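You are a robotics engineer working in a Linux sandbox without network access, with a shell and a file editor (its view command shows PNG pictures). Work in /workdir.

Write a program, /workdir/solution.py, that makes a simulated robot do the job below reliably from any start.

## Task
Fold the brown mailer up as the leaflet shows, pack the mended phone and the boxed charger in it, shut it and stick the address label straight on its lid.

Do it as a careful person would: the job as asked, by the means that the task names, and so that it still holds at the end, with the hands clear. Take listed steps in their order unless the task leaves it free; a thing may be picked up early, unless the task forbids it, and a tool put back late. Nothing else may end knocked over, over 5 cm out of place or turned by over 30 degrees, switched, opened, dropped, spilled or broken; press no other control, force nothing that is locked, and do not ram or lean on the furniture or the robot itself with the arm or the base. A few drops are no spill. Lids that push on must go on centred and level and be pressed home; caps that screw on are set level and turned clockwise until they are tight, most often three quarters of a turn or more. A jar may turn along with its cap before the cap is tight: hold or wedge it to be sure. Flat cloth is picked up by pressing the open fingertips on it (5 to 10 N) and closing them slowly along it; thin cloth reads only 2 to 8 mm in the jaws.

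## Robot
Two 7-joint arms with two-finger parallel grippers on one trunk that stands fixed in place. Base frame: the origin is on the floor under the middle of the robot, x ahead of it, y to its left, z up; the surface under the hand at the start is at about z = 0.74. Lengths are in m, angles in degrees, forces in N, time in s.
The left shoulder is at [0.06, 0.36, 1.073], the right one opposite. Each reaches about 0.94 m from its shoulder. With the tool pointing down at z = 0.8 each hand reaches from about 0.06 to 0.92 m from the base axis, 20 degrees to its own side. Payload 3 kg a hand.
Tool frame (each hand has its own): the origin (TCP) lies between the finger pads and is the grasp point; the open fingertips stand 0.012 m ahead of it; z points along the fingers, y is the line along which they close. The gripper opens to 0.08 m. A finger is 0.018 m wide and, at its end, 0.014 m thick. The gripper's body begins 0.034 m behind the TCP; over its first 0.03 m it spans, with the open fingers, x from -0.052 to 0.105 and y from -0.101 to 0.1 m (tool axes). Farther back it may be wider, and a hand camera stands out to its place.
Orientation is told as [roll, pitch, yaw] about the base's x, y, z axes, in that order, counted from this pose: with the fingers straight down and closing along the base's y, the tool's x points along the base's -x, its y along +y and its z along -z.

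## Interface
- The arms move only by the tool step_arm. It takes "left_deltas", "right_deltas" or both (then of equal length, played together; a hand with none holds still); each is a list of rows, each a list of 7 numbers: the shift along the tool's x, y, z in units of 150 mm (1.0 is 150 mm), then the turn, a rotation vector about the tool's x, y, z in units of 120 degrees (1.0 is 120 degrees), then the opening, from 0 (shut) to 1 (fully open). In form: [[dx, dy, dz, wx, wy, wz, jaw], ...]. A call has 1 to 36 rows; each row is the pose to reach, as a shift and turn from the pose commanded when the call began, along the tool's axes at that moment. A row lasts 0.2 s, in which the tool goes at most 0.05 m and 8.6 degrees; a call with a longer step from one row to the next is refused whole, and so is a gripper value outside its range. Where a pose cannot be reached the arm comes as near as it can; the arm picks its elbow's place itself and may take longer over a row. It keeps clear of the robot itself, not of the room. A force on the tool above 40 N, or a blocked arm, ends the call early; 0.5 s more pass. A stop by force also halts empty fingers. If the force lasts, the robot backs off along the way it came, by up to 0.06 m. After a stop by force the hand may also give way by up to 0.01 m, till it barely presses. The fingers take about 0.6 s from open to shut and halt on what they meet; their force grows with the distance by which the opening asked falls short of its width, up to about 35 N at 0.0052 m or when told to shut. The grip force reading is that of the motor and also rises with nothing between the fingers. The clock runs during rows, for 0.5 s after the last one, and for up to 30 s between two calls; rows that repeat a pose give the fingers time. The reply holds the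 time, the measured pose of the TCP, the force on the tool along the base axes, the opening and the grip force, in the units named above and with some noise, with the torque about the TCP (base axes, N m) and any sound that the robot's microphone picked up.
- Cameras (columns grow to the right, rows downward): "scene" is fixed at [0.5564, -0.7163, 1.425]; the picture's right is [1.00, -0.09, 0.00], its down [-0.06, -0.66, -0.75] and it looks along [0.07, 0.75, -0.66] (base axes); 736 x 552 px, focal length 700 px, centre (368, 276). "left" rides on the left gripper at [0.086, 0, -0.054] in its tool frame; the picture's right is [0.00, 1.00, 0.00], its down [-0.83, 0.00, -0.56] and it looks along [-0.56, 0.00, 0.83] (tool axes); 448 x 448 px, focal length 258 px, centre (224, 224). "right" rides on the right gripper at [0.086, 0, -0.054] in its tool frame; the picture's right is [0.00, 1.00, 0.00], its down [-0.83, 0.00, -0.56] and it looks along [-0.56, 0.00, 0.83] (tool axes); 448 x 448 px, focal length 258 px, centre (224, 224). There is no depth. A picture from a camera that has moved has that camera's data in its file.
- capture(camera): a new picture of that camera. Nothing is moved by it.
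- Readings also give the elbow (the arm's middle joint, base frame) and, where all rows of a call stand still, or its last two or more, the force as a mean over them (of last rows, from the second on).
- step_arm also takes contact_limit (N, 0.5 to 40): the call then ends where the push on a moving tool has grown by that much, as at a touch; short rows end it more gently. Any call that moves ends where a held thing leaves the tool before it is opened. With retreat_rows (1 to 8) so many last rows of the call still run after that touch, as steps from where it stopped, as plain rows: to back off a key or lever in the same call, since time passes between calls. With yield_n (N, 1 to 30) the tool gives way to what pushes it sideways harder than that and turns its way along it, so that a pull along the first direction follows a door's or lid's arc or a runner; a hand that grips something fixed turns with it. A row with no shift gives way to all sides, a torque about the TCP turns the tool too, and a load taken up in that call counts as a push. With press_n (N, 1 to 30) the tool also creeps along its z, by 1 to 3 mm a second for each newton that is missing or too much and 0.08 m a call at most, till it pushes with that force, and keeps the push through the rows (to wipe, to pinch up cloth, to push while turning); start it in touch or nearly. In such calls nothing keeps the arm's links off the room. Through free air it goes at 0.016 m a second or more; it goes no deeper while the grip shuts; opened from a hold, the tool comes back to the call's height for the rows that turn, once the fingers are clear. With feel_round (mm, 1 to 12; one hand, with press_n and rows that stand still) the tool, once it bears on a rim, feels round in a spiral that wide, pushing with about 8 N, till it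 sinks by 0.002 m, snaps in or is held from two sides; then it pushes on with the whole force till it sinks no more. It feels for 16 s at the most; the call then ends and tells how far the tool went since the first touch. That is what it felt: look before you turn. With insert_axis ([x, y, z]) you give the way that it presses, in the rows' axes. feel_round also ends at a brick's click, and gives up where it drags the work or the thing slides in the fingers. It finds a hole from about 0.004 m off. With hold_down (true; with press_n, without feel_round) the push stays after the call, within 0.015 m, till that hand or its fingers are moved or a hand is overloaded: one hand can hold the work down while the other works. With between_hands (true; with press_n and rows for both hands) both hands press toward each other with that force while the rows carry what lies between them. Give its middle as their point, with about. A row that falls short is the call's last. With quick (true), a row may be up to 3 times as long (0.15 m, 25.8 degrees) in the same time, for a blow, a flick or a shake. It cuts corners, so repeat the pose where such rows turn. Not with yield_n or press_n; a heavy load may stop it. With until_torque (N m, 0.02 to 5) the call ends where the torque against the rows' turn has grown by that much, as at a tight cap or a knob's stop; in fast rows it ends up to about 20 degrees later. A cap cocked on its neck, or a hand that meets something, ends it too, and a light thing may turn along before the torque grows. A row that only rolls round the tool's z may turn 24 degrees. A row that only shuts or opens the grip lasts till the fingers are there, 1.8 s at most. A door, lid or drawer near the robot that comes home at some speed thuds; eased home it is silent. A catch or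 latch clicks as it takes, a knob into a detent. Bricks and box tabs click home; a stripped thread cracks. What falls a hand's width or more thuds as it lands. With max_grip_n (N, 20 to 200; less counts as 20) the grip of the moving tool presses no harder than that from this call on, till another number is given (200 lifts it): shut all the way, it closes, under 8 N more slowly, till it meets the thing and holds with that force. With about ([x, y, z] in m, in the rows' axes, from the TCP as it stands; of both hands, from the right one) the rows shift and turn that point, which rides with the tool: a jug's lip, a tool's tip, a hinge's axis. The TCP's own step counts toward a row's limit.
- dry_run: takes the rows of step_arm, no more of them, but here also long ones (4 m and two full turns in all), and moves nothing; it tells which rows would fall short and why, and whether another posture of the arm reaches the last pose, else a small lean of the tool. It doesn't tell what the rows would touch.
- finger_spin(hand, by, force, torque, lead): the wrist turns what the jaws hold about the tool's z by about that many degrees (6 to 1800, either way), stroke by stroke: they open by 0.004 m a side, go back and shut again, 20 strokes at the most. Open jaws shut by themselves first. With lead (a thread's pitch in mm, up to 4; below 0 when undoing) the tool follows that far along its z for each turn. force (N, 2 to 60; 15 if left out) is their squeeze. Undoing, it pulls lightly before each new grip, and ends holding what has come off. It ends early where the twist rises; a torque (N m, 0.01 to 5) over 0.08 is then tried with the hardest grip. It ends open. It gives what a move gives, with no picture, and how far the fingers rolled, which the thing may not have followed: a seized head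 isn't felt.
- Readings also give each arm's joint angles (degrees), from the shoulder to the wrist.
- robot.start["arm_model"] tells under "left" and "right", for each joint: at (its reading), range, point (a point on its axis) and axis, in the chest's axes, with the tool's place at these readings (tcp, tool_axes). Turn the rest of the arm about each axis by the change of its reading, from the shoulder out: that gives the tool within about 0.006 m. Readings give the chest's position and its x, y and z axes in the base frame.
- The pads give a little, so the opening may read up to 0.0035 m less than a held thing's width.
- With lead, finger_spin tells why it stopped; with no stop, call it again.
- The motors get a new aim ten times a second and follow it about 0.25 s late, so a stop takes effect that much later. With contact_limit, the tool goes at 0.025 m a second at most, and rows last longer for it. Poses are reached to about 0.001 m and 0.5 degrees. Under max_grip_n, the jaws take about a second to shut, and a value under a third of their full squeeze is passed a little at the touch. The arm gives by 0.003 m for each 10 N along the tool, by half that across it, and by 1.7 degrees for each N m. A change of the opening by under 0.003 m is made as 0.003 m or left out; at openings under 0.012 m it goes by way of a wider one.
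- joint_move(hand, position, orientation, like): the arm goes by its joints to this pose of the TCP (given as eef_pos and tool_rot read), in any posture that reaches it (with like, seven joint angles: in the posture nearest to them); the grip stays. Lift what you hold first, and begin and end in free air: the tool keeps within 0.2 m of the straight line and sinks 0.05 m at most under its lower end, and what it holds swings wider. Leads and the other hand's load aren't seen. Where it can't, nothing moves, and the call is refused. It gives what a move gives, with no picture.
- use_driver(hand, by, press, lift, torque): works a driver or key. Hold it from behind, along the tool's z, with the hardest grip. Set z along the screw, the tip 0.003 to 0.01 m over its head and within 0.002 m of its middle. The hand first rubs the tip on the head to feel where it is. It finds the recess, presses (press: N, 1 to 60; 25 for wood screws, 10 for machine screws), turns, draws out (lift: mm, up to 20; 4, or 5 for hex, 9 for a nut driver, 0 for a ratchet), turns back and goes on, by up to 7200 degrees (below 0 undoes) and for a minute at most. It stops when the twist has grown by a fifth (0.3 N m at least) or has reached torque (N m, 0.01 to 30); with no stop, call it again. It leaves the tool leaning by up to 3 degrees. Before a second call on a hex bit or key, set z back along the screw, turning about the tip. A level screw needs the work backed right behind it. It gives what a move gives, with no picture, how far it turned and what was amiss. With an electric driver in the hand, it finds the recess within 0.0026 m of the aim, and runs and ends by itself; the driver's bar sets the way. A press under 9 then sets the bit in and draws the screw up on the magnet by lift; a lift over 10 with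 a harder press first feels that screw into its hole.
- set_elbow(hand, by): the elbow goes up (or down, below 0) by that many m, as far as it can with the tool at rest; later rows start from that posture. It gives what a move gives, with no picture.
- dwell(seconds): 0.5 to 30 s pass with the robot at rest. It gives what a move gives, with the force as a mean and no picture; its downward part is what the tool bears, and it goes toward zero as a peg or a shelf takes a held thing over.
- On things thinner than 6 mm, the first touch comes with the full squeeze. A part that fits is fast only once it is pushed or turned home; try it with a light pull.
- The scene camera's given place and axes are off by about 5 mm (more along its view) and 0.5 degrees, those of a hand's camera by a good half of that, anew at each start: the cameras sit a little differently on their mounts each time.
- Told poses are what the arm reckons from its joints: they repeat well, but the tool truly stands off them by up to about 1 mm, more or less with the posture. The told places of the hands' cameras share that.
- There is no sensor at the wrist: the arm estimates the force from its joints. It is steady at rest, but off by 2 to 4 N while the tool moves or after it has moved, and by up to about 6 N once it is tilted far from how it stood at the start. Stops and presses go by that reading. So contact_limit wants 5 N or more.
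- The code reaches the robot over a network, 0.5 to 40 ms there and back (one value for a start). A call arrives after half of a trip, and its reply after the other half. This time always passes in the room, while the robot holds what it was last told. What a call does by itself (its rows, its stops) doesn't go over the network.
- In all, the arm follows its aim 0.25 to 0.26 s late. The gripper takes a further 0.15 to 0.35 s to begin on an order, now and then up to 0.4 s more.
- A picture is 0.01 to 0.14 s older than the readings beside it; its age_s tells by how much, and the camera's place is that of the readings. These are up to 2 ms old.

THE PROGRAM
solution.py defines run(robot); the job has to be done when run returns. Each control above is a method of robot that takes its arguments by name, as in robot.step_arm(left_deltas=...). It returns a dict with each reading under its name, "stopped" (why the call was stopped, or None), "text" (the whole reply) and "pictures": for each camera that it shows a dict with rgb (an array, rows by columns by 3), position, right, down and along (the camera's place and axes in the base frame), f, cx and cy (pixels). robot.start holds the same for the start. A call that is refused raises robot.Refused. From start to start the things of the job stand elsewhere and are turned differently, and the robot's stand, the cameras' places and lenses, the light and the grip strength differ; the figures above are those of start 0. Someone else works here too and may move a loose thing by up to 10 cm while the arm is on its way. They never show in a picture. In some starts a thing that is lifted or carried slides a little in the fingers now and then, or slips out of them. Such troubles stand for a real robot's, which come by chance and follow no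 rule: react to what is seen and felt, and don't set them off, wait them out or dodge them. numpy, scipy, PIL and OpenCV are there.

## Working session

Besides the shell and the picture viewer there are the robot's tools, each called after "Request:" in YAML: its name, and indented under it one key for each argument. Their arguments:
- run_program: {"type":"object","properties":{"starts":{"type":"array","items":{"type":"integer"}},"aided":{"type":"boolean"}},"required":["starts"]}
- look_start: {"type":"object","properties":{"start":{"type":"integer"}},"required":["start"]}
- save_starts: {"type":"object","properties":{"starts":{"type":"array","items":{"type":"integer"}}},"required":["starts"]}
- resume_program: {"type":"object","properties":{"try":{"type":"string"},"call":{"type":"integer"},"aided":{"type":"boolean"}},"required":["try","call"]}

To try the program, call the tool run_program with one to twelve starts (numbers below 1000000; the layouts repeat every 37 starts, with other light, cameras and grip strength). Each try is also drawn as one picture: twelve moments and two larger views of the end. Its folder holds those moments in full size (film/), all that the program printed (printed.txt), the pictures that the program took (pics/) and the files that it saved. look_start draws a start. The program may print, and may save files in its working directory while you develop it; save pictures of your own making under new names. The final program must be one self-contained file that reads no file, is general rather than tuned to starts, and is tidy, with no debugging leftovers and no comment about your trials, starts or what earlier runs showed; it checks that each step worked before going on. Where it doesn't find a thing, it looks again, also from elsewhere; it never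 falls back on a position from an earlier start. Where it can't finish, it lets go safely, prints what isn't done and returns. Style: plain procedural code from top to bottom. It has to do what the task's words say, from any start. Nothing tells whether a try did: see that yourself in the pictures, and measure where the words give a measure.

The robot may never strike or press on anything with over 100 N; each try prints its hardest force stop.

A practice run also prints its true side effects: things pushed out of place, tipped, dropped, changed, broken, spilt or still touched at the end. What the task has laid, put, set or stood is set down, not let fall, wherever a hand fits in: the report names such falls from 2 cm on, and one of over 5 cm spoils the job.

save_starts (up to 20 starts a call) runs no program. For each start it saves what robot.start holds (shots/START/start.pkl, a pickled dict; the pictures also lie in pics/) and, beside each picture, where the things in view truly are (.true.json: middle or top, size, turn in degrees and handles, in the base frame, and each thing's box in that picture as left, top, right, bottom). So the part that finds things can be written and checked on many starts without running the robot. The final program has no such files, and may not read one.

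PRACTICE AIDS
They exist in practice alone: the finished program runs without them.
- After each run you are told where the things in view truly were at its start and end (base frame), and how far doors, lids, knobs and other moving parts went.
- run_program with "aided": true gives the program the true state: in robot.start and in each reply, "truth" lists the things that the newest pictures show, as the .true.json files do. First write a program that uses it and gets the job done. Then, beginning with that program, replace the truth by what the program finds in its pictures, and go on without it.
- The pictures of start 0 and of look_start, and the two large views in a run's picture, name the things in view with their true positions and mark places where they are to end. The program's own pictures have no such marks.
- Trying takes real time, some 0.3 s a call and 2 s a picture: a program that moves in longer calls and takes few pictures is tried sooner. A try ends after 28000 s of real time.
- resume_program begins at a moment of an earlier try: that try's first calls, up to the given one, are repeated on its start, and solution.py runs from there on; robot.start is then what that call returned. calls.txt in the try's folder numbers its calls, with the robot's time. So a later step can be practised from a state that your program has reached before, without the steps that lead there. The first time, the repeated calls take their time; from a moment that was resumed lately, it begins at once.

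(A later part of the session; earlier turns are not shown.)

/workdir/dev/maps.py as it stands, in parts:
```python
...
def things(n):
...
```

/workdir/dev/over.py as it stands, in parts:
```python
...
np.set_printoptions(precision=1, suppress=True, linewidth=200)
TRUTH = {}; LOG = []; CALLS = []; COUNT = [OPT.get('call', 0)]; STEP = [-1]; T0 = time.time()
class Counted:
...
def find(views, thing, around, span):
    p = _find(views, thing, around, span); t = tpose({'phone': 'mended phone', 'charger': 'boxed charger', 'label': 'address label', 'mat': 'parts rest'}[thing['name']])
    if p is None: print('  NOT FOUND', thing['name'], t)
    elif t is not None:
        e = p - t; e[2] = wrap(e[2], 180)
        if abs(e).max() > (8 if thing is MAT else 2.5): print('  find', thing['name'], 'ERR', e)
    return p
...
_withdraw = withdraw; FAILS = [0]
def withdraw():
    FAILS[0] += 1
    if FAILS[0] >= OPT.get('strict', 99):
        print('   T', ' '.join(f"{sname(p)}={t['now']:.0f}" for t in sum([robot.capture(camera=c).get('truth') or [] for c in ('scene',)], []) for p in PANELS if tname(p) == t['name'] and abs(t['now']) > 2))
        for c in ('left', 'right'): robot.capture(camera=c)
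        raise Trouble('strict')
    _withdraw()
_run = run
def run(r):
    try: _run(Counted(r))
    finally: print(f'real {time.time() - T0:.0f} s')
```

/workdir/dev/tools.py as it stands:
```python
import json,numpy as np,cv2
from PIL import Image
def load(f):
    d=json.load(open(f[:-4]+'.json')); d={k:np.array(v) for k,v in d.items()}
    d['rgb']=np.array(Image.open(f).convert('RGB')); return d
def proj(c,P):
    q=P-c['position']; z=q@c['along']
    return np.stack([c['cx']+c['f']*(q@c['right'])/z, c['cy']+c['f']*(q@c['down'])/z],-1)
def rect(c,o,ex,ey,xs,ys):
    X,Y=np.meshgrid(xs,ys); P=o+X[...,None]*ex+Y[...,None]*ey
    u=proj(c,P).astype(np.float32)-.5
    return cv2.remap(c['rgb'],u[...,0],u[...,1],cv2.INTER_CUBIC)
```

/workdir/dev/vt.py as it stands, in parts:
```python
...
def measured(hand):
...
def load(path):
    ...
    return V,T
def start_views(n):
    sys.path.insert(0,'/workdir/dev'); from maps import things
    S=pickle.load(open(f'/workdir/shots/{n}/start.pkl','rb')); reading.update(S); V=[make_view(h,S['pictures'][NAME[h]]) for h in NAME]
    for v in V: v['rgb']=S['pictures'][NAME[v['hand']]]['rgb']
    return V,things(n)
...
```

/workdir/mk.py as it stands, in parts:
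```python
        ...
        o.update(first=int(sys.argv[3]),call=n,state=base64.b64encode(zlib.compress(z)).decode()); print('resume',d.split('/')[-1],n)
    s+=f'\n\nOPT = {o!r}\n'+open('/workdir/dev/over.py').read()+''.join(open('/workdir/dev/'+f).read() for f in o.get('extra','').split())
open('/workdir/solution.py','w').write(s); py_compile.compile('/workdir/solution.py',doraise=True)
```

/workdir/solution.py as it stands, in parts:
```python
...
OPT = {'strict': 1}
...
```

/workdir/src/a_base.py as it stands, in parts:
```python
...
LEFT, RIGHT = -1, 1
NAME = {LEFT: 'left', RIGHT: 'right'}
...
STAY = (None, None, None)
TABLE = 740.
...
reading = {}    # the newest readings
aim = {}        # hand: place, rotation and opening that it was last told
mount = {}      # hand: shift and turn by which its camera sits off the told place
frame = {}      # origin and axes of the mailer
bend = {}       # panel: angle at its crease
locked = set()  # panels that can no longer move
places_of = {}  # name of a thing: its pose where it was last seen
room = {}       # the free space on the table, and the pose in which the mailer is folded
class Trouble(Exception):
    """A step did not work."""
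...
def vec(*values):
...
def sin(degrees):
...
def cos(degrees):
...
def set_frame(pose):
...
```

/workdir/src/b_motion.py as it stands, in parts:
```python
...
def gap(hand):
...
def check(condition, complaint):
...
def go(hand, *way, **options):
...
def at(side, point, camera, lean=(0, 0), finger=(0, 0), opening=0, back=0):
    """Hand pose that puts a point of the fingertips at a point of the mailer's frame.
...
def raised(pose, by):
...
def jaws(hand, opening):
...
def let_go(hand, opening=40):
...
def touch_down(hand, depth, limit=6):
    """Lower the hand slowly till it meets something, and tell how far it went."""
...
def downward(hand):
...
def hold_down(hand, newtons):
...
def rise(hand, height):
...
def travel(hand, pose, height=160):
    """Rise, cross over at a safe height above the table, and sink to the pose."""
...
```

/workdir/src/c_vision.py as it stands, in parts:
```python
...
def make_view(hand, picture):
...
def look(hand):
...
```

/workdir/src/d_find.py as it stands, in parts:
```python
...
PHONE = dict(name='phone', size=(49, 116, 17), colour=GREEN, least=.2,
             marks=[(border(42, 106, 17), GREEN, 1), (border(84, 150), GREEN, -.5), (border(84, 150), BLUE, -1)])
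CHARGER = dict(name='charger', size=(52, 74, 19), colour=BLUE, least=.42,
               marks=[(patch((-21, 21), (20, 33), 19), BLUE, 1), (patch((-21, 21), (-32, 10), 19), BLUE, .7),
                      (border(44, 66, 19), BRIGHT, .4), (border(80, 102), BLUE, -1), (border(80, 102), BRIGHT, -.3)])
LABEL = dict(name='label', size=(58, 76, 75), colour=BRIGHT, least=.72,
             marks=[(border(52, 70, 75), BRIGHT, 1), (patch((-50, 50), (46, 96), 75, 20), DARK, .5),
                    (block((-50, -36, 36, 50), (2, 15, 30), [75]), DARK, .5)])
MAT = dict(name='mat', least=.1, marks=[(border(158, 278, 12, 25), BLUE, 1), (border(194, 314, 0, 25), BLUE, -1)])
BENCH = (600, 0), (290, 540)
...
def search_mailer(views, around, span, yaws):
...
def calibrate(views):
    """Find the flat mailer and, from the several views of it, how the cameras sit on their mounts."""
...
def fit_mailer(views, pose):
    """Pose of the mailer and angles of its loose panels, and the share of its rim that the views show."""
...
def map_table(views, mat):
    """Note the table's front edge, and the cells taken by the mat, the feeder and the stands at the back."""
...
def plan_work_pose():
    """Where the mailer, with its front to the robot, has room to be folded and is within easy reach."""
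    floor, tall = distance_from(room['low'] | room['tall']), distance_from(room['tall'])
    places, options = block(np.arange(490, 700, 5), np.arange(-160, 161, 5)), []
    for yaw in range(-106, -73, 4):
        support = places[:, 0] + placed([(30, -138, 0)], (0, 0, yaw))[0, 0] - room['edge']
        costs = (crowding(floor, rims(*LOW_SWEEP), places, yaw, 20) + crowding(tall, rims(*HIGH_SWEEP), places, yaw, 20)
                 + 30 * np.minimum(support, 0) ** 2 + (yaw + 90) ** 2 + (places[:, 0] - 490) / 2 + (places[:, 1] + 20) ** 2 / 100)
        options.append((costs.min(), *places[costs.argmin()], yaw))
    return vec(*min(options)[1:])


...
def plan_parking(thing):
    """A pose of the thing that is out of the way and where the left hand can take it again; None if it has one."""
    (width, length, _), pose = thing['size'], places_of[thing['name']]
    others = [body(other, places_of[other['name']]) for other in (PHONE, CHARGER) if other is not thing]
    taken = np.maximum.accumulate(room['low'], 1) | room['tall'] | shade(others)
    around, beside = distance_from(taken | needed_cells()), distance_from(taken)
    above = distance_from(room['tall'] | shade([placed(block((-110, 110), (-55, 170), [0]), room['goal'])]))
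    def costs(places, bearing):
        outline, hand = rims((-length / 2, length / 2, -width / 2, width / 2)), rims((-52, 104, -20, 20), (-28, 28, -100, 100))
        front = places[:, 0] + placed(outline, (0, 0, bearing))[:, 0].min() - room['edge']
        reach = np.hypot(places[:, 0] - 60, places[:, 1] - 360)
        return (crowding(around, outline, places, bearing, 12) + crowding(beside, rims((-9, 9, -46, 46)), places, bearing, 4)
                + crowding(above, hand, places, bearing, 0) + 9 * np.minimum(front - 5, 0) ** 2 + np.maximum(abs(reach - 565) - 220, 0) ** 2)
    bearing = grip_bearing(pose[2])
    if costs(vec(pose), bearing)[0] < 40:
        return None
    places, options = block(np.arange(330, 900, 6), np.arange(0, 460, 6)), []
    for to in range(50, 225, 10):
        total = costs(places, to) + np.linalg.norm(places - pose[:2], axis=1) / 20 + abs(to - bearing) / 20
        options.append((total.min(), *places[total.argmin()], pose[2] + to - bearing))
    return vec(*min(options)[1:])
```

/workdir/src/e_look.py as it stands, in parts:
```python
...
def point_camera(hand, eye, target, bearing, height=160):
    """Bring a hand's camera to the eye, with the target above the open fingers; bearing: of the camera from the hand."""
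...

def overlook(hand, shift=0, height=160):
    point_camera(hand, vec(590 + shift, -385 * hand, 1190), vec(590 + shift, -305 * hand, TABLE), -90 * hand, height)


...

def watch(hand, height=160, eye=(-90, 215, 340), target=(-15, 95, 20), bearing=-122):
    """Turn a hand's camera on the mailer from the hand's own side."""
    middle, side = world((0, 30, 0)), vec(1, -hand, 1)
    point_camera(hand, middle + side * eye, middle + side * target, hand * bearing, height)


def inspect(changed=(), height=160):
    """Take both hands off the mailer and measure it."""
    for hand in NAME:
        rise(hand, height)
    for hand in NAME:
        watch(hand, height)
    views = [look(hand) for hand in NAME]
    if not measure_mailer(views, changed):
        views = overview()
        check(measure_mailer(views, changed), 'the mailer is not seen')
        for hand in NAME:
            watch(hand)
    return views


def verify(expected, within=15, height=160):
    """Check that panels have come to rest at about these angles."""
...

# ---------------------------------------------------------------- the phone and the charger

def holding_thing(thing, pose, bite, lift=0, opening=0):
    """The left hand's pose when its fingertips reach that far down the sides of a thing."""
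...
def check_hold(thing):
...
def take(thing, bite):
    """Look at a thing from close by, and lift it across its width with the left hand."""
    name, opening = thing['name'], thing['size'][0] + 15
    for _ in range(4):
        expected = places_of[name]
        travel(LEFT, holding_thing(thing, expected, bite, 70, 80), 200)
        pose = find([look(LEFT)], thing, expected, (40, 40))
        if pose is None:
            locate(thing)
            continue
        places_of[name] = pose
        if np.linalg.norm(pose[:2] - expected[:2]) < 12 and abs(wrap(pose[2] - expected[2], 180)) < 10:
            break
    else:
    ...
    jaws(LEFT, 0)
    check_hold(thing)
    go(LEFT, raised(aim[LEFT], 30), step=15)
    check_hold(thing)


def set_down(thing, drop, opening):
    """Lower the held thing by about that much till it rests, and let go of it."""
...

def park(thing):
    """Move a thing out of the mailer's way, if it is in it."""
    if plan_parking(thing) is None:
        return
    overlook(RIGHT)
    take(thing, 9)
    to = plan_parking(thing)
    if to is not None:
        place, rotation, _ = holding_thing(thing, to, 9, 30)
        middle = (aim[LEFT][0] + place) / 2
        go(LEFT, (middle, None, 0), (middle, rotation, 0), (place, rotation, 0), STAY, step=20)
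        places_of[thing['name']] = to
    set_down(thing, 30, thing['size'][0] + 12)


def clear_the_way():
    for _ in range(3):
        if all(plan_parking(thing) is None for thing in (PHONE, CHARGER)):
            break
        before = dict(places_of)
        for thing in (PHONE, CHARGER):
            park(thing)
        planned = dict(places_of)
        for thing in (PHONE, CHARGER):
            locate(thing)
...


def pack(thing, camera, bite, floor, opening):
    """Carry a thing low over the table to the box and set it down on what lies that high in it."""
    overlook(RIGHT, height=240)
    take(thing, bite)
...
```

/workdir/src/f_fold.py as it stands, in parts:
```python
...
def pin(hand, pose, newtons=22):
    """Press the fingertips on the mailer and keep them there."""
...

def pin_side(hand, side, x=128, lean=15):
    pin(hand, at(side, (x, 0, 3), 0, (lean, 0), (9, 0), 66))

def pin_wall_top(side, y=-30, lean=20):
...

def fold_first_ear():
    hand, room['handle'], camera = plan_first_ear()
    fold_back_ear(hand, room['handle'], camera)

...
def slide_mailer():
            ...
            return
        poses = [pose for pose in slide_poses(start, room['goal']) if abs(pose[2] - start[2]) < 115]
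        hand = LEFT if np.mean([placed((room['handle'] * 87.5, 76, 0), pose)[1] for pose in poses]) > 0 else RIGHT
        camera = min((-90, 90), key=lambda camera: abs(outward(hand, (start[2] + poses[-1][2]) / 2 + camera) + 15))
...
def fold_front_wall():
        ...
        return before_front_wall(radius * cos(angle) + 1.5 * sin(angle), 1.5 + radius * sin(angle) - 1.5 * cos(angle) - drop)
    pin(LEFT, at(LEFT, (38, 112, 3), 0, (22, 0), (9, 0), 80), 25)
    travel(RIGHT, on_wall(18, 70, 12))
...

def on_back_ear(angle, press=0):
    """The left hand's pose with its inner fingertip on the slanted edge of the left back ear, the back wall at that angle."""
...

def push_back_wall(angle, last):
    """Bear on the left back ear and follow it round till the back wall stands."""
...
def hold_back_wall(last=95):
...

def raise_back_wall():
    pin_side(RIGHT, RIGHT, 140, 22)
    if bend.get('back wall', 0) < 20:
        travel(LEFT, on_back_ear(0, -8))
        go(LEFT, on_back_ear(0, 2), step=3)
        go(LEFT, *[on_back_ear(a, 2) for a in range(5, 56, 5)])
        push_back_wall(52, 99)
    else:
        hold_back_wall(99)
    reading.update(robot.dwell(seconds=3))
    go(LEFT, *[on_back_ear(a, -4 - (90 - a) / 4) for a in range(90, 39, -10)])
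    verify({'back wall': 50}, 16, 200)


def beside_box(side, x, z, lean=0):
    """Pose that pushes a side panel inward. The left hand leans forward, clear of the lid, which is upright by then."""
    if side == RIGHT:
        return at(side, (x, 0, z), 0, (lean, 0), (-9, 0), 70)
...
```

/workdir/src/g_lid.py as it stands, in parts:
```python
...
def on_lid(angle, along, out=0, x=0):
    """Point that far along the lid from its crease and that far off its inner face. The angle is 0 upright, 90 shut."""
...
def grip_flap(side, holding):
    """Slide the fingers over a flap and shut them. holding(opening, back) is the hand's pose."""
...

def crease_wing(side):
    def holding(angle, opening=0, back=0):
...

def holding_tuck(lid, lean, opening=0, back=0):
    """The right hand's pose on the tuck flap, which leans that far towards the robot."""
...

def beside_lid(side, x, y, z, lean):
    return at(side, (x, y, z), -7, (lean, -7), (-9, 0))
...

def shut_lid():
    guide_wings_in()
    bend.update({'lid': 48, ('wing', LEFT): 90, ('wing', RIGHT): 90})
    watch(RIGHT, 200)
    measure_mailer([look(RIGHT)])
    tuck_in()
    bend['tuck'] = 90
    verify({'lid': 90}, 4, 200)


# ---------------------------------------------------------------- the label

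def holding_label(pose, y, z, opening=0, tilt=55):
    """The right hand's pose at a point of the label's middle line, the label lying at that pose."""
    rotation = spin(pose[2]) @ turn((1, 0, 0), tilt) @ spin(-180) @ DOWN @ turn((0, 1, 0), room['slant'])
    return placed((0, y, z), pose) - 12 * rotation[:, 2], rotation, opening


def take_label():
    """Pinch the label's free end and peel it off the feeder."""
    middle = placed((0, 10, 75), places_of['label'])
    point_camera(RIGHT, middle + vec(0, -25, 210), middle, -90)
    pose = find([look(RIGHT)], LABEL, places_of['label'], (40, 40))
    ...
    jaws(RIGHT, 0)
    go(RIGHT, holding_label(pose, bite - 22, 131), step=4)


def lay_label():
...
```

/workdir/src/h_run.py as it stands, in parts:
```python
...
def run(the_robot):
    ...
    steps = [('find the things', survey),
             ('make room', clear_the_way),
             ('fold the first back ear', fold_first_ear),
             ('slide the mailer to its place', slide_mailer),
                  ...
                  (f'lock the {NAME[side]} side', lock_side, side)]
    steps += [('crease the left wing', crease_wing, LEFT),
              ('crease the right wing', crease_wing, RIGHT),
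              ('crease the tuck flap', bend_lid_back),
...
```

```bash
cd /workdir && python3 - <<'E'
s=open('dev/vt.py').read()
s=s.replace("def start_views(n):","""def run_views(name,keep=lambda l:True):
    import json
    d=glob.glob(f'/workdir/runs/{name}')[0]; L=pickle.load(open(d+'/log.pkl','rb'))[1]; V=[]
    F=[f for f in sorted(glob.glob(d+'/pics/*.png'),key=lambda f:int(f.split('/')[-1].split('_')[0])) if '/000_' not in f and 'scene' not in f]
    for l,f in zip([l for l in L if l['cam']!='scene'],F):
        assert l['cam'] in f,(l['cam'],f)
        if not keep(l): continue
        p=json.load(open(f[:-3]+'json')); p['rgb']=cv2.imread(f)[...,::-1].copy(); reading.update(l['reading'])
        v=make_view(LEFT if l['cam']=='left' else RIGHT,p); v.update(rgb=p['rgb'],log=l,truth={t['name']:t for t in l['truth'] or []}); V.append(v)
    return V
def restore(v):
    l=v['log']; mount.update(l['mount']); bend.clear(); bend.update(l['bend']); locked.clear(); locked.update(l['locked']); reading.update(l['reading'])
    if l['frame'] is not None: set_frame(l['frame'])
def start_views(n):""")
open('dev/vt.py','w').write(s)
E
python3 dev/vt.py "
ims=[]
for r in ('057_start0','057_start7','057_start28','057_start2'):
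    V=run_views(r,lambda l:l['step']==0); v=V[0]; t=v['truth']['parts rest']
    print(r,tp(t),search(V[:2],MAT['marks'],*BENCH,8,np.arange(0,360,15)))
    a=project(v,placed(border(158,278,12,25),tp(t))); b=project(v,placed(border(194,314,0,25),tp(t)))
    for p in (a,b):
        ok=sample(v['hidden'],p,1)==0; print(ok.mean().round(2),np.median(sample(v['logs'],p)[ok],0),np.median(sample(tint(v,BLUE),p)[ok]))
    ims.append(cv2.resize(draw(v,[a,b]),None,fx=.7,fy=.7))
sheet(ims,4)
"; python3 - <<'E'
import sys; sys.path.insert(0,'/workdir/dev')
from maps import things
print([(n,[round(x*1000) for x in things(n)['parts rest']['centre'][:2]],things(n)['parts rest']['yaw']) for n in range(37) if 'parts rest' in things(n)])
E
```

```text
057_start0 [610. 465. -90.] (array([610., 466.,  90.]), np.float64(0.0969355907291174))
0.61 [4.75 4.75 4.7 ] -0.052320834
0.62 [5.17 5.13 4.94] -0.22495902
057_start7 [660. 515. -90.] (array([660., 436., 270.]), np.float64(0.10269477777183056))
0.5 [4.65 4.66 4.67] 0.008504402
0.52 [5.04 4.99 4.84] -0.18588664
057_start28 [560. 365. -90.] (array([560., 366.,  90.]), np.float64(0.1667509200051427))
1.0 [4.57 4.57 4.51] -0.077625096
1.0 [4.93 4.86 4.64] -0.2567953
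057_start2 [560. 415. -90.] (array([560., 420.,  90.]), np.float64(0.154564019292593))
1.0 [4.84 4.76 4.72] -0.10607603
1.0 [5.2  5.13 4.96] -0.23018548
[(6, [660, 365], -90.0), (9, [660, 365], -90.0), (10, [560, 465], -90.0), (13, [560, 365], -90.0), (30, [560, 315], -90.0), (31, [610, 365], -90.0), (33, [660, 315], -90.0), (35, [560, 415], -90.0)]
```

View /workdir/view/a.png

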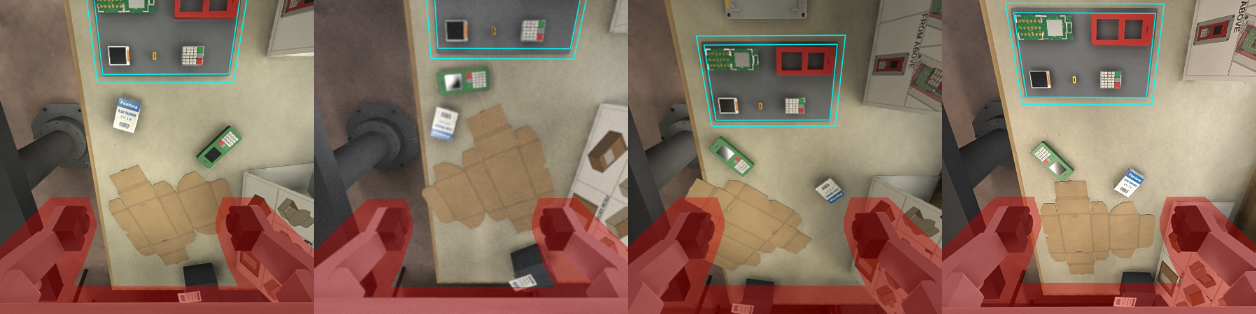

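```bash
cd /workdir && python3 - <<'E'
import re
def sub(f,a,b):
    s=open(f).read(); assert s.count(a)==1,(f,a,s.count(a)); open(f,'w').write(s.replace(a,b))
def cut(f,a,b,new):
    s=open(f).read(); i=s.index(a); j=s.index(b,i) if b else len(s); open(f,'w').write(s[:i]+new+s[j:])
E_='src/e_look.py'; F='src/f_fold.py'; G='src/g_lid.py'; D='src/d_find.py'
cut(E_,'def overlook(','def watch(','''def overlook(hand, ahead=0, out=0):
    point_camera(hand, vec(590 + ahead, -(385 + out) * hand, 1190), vec(590 + ahead, -(305 + out) * hand, TABLE), -90 * hand, 240)


def overview(*shift):
    for hand in NAME:
        overlook(hand, *shift)
    return [look(hand) for hand in NAME]


def locate(*things):
    """Search the whole table for things."""
    for shift in ((0, 0), (90, 0), (-60, 120), (60, -60)):
        views = overview(*shift)
        found = {thing['name']: find(views, thing, *BENCH) for thing in things}
        places_of.update({name: pose for name, pose in found.items() if pose is not None})
        things = [thing for thing in things if found[thing['name']] is None]
        if not things:
            return
    raise Trouble(f'the {things[0]["name"]} is nowhere to be seen')


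''')
cut(E_,"    views = overview()\n    set_frame(search",'# ---------------------------------------------------------------- the phone','''    overlook(LEFT, out=130)
    aside = look(LEFT)
    views = overview()
    set_frame(search_mailer(views, (600, 0), (260, 360), np.arange(0, 360, 10)))
    set_frame(fit_mailer(views, frame['pose'])[0])
    for hand in NAME:
        watch(hand, eye=(-110, 130, 320), target=(0, 90, 0), bearing=-175)
        views.append(look(hand))
        watch(hand)
        views.append(look(hand))
    check(calibrate(views), 'the flat mailer is not seen')
    locate(PHONE, CHARGER, LABEL)
    map_table(views + [aside], find([aside, views[0]], MAT, *BENCH))
    room['goal'] = plan_work_pose()


''')
cut(E_,'def park(thing)','def pack(','''def park(thing):
    """Move a thing out of the mailer's way."""
    take(thing, 9)
    to = plan_parking(thing)
    place, rotation, _ = holding_thing(thing, to, 9, 30)
    middle = (aim[LEFT][0] + place) / 2
    go(LEFT, (middle, None, 0), (middle, rotation, 0), (place, rotation, 0), STAY, step=20)
    places_of[thing['name']] = to
    set_down(thing, 30, thing['size'][0] + 12)


def clear_the_way():
    for _ in range(4):
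        in_the_way = [thing for thing in (PHONE, CHARGER) if np.any(plan_parking(thing) != places_of[thing['name']])]
        if not in_the_way:
            return
        overlook(RIGHT)
        for thing in in_the_way:
            park(thing)
        locate(PHONE, CHARGER)
        inspect()


''')
sub(E_,"overlook(RIGHT, height=240)","overlook(RIGHT)")
sub(E_,"    go(LEFT, raised(aim[LEFT], 30), step=15)\n    check_hold(thing)\n","    go(LEFT, raised(aim[LEFT], 30), step=15)\n    look(LEFT)\n    check_hold(thing)\n")
sub(D,"""where the left hand can take it again; None if it has one.""","""where the left hand can take it again: its own, if that will do.""")
sub(D,"""    if costs(vec(pose), bearing)[0] < 40:
        return None
""","")
sub(D,"""    return vec(*min(options)[1:])
""" if False else """pose[2] + to - bearing))
    return vec(*min(options)[1:])""","""pose[2] + to - bearing))
    return pose if costs(vec(pose), bearing)[0] < 1.3 * min(options)[0] + 40 else vec(*min(options)[1:])""")
sub(F,"def fold_first_ear():\n","def fold_first_ear():\n    clear_the_way()\n")
sub(F,"""            return
        poses = [pose""","""            return
        clear_the_way()
        poses = [pose""")
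sub(F,"""def pin_side(hand, side, x=128, lean=15):
    pin(hand, at(side, (x, 0, 3), 0, (lean, 0), (9, 0), 66))""","""def pin_side(hand, side, x=128, lean=15):
    pin(hand, at(side, (x, 0, 3), 0, (lean, 0), (9, 0), 72))""")
sub(F,"at(LEFT, (38, 112, 3), 0, (22, 0), (9, 0), 80), 25)","at(LEFT, (44, 120, 3), 0, (22, 0), (9, 0), 80), 22)")
cut(F,'def push_back_wall','def beside_box','''def hold_back_wall():
    """Bear on the left back ear and follow it round till the back wall stands."""
    angle = bend['back wall']
    travel(LEFT, on_back_ear(angle, -10))
    touch_down(LEFT, 25, 5)
    offset = aim[LEFT][0][2] - on_back_ear(angle)[0][2]
    go(LEFT, *[raised(on_back_ear(a), offset) for a in np.linspace(angle, 95, 16)], press_n=15, insert_axis=downward(LEFT))
    hold_down(LEFT, 18)


''')
sub(F,'def on_back_ear(','''def raise_back_wall():
    """Swing the back wall up by its left ear."""
    def holding(angle, opening=0):
        point = (87.5, 51.5 + 33 * (cos(angle) - sin(angle)), 1.5 + 33 * (cos(angle) + sin(angle)))
        return at(LEFT, point, -90, (min(angle - 25, 25), -90), opening=opening, back=-9)
    start = bend.get('back wall', 0)
    pin_side(RIGHT, RIGHT, 140, 22)
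    travel(LEFT, holding(start, 30))
    jaws(LEFT, 0)
    check(gap(LEFT) > 1, 'the ear is not in the fingers')
    go(LEFT, *[holding(a) for a in np.linspace(start, 86, 20)], *[STAY] * 15)
    go(LEFT, *[holding(a) for a in range(80, 44, -5)])
    let_go(LEFT, 24)
    verify({'back wall': 46}, 12, 200)


def on_back_ear(''')
cut(G,'def crease_wing','def holding_tuck','''def roll_wing(side):
    def holding(angle, opening=0, back=0):
        return at(side, on_lid(bend['lid'], 63, 32 * sin(angle), 79.5 + 32 * cos(angle)), -angle, (25, -angle), opening=opening, back=back)
    start = bend.get(('wing', side), 0)
    grip_flap(side, lambda *fingers: holding(start, *fingers))
    go(side, *[holding(a) for a in np.linspace(start, 112, 15)], *[STAY] * 10)
    go(side, *[holding(a) for a in range(104, 59, -8)])
    jaws(side, 24)
    go(side, holding(64, 24, 50))


def squeeze_wing(side):
    """Slide the open fingers over the wing's crease from the side and shut them on wing and lid."""
    def astride(x, opening):
        return at(side, on_lid(bend['lid'], 59, opening / 3 - .5, x), 0, (70, 0), opening=opening)
    travel(side, astride(130, 36), 240)
    go(side, astride(64, 36), astride(64, 24), STAY, STAY, astride(53, 22), *[astride(53, opening) for opening in (16, 11, 7, 5)], *[STAY] * 8, step=7)
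    go(side, *[astride(53, opening) for opening in (12, 22, 32, 32)], astride(125, 32), step=10)


def fold_wing(side):
    """Fold a wing flat on the lid, so that it springs back to square."""
    pin_wall_top(-side)
    if bend.get(('wing', side), 0) < 50:
        roll_wing(side)
    squeeze_wing(side)
    verify({('wing', side): 95}, 10, 240)


''')
cut(G,'def beside_lid','# ---------------------------------------------------------------- the label','''def shut_lid():
    """Draw the lid forward, clamp the tuck flap under it, steer that behind the front wall and press the lid home."""
    def on_top(angle):
        return on_lid(angle, np.interp(angle, (0, 52), (84, 68)), -1.5, 40)
    def holding(angle, lean=0, opening=80):
        return at(RIGHT, on_top(angle), 0, (lean, -90), (0, -opening / 2), opening)
    def clamp(angle, tuck):
        span = on_top(angle) - on_lid(angle, 99.7 + 30 * cos(tuck) + 1.5 * sin(tuck), 30 * sin(tuck) - 1.5 * cos(tuck), 40)
        return holding(angle, np.degrees(np.arctan2(span[2], span[1])), np.linalg.norm(span))
    pin(LEFT, at(LEFT, (92.5, 0, 61), 0, (40, 0), opening=60), 18)
    start = min(bend['lid'], 52) - 7
    travel(RIGHT, holding(start), 240)
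    go(RIGHT, *[holding(a) for a in np.linspace(start, 52, 16)])
    go(RIGHT, *[clamp(52, tuck) for tuck in range(55, 121, 5)], *[STAY] * 3)
    go(RIGHT, *[clamp(a, 120) for a in range(54, 65, 2)], *[holding(*p) for p in np.linspace((64, 28, 40), (72, 8, 80), 10)])
    go(RIGHT, *[holding(a, 8) for a in (74, 77, 80, 83, 86, 87, 88, 89, 90, 91)], *[STAY] * 25)
    go(RIGHT, raised(aim[RIGHT], 60), step=10)
    bend['tuck'] = 90
    verify({'lid': 90}, 4, 200)


''')
sub(G,"    go(RIGHT, holding_label(pose, bite - 22, 131), step=4)\n","    go(RIGHT, holding_label(pose, bite - 22, 131), step=4)\n    look(RIGHT)\n")
H='src/h_run.py'
sub(H,"             ('make room', clear_the_way),\n","             ('make room', clear_the_way),\n")
sub(H,"""('crease the left wing', crease_wing, LEFT),
              ('crease the right wing', crease_wing, RIGHT),""","""('fold the left wing', fold_wing, LEFT),
              ('fold the right wing', fold_wing, RIGHT),""")
sub(H,'''def withdraw():
    """Let go of whatever the hands hold and lift them off the work."""
    for hand in NAME:
        aim[hand] = (*measured(hand), aim[hand][2])
        try:
            if aim[hand][2] < gap(hand) - 1:
                jaws(hand, min(80, gap(hand) + 20))
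            rise(hand, 200)
''','''def withdraw():
    """Set down or let go of whatever the hands hold, and lift them gently off the work."""
    for hand in (RIGHT, LEFT):
        aim[hand] = (*measured(hand), aim[hand][2])
        try:
            if aim[hand][2] == 0 and gap(hand) > 40:
                go(hand, raised(aim[hand], TABLE + 18 - aim[hand][0][2]), step=5, contact_limit=5)
            if aim[hand][2] < gap(hand) - 1:
                jaws(hand, min(80, gap(hand) + 15))
            go(hand, raised(aim[hand], 45), step=4)
            rise(hand, 200)
''')
# overlay: details to a file, little to the screen
O='dev/over.py'
sub(O,"TRUTH = {};","""import builtins
FULL = []
def print(*a):
    s = ' '.join(map(str, a)); FULL.append(s)
    if s.startswith('Not done'): s = s.split(',')[0]
    if OPT.get('quiet', 1) and (s[0].isdigit() or s.startswith(('  v', '  c', '  find', '  edge', '  REFUSED')) or 'click' in s): return
    builtins.print((f'[{STEP[0]}@{COUNT[0]}] ' if OPT.get('quiet', 1) else '') + s.split(' (the readings')[0][:150])
TRUTH = {};""")
sub(O,"finally: print(f'real {time.time() - T0:.0f} s')","finally: print(f'real {time.time() - T0:.0f} s'); open('full.txt', 'w').write('\\n'.join(FULL))")
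sub(O,"'charger': 'boxed charger'","'charger': 'boxed charger'")
E
cat > pr.sh <<'E'
#!/bin/bash
# pr.sh run start [first step] [last step]: compact log
python3 - "$@" <<'P'
import sys,glob,re
a=sys.argv[1:]; lo=int(a[2]) if len(a)>2 else 0; hi=int(a[3]) if len(a)>3 else 99
for d in sorted(glob.glob(f'/workdir/runs/{a[0]}_start{a[1]}')):
    out=d.split('/')[-1]; on=lo==0
    for l in open(d+'/full.txt').read().split('\n'):
        m=re.match(r'(\d+)@(\d+)',l)
        if m: on=lo<=int(m[1])<=hi; l='|'+m[0]
        if on: out+=' '+re.sub(' +',' ',l.strip().split(' (the readings')[0].replace('REFUSED joint_move','REF').replace(' it found no way there; nothing moved',''))[:120]
    print(out)
P
E
./mk.py "dict(strict=2)"
```

```text
(no output)
```

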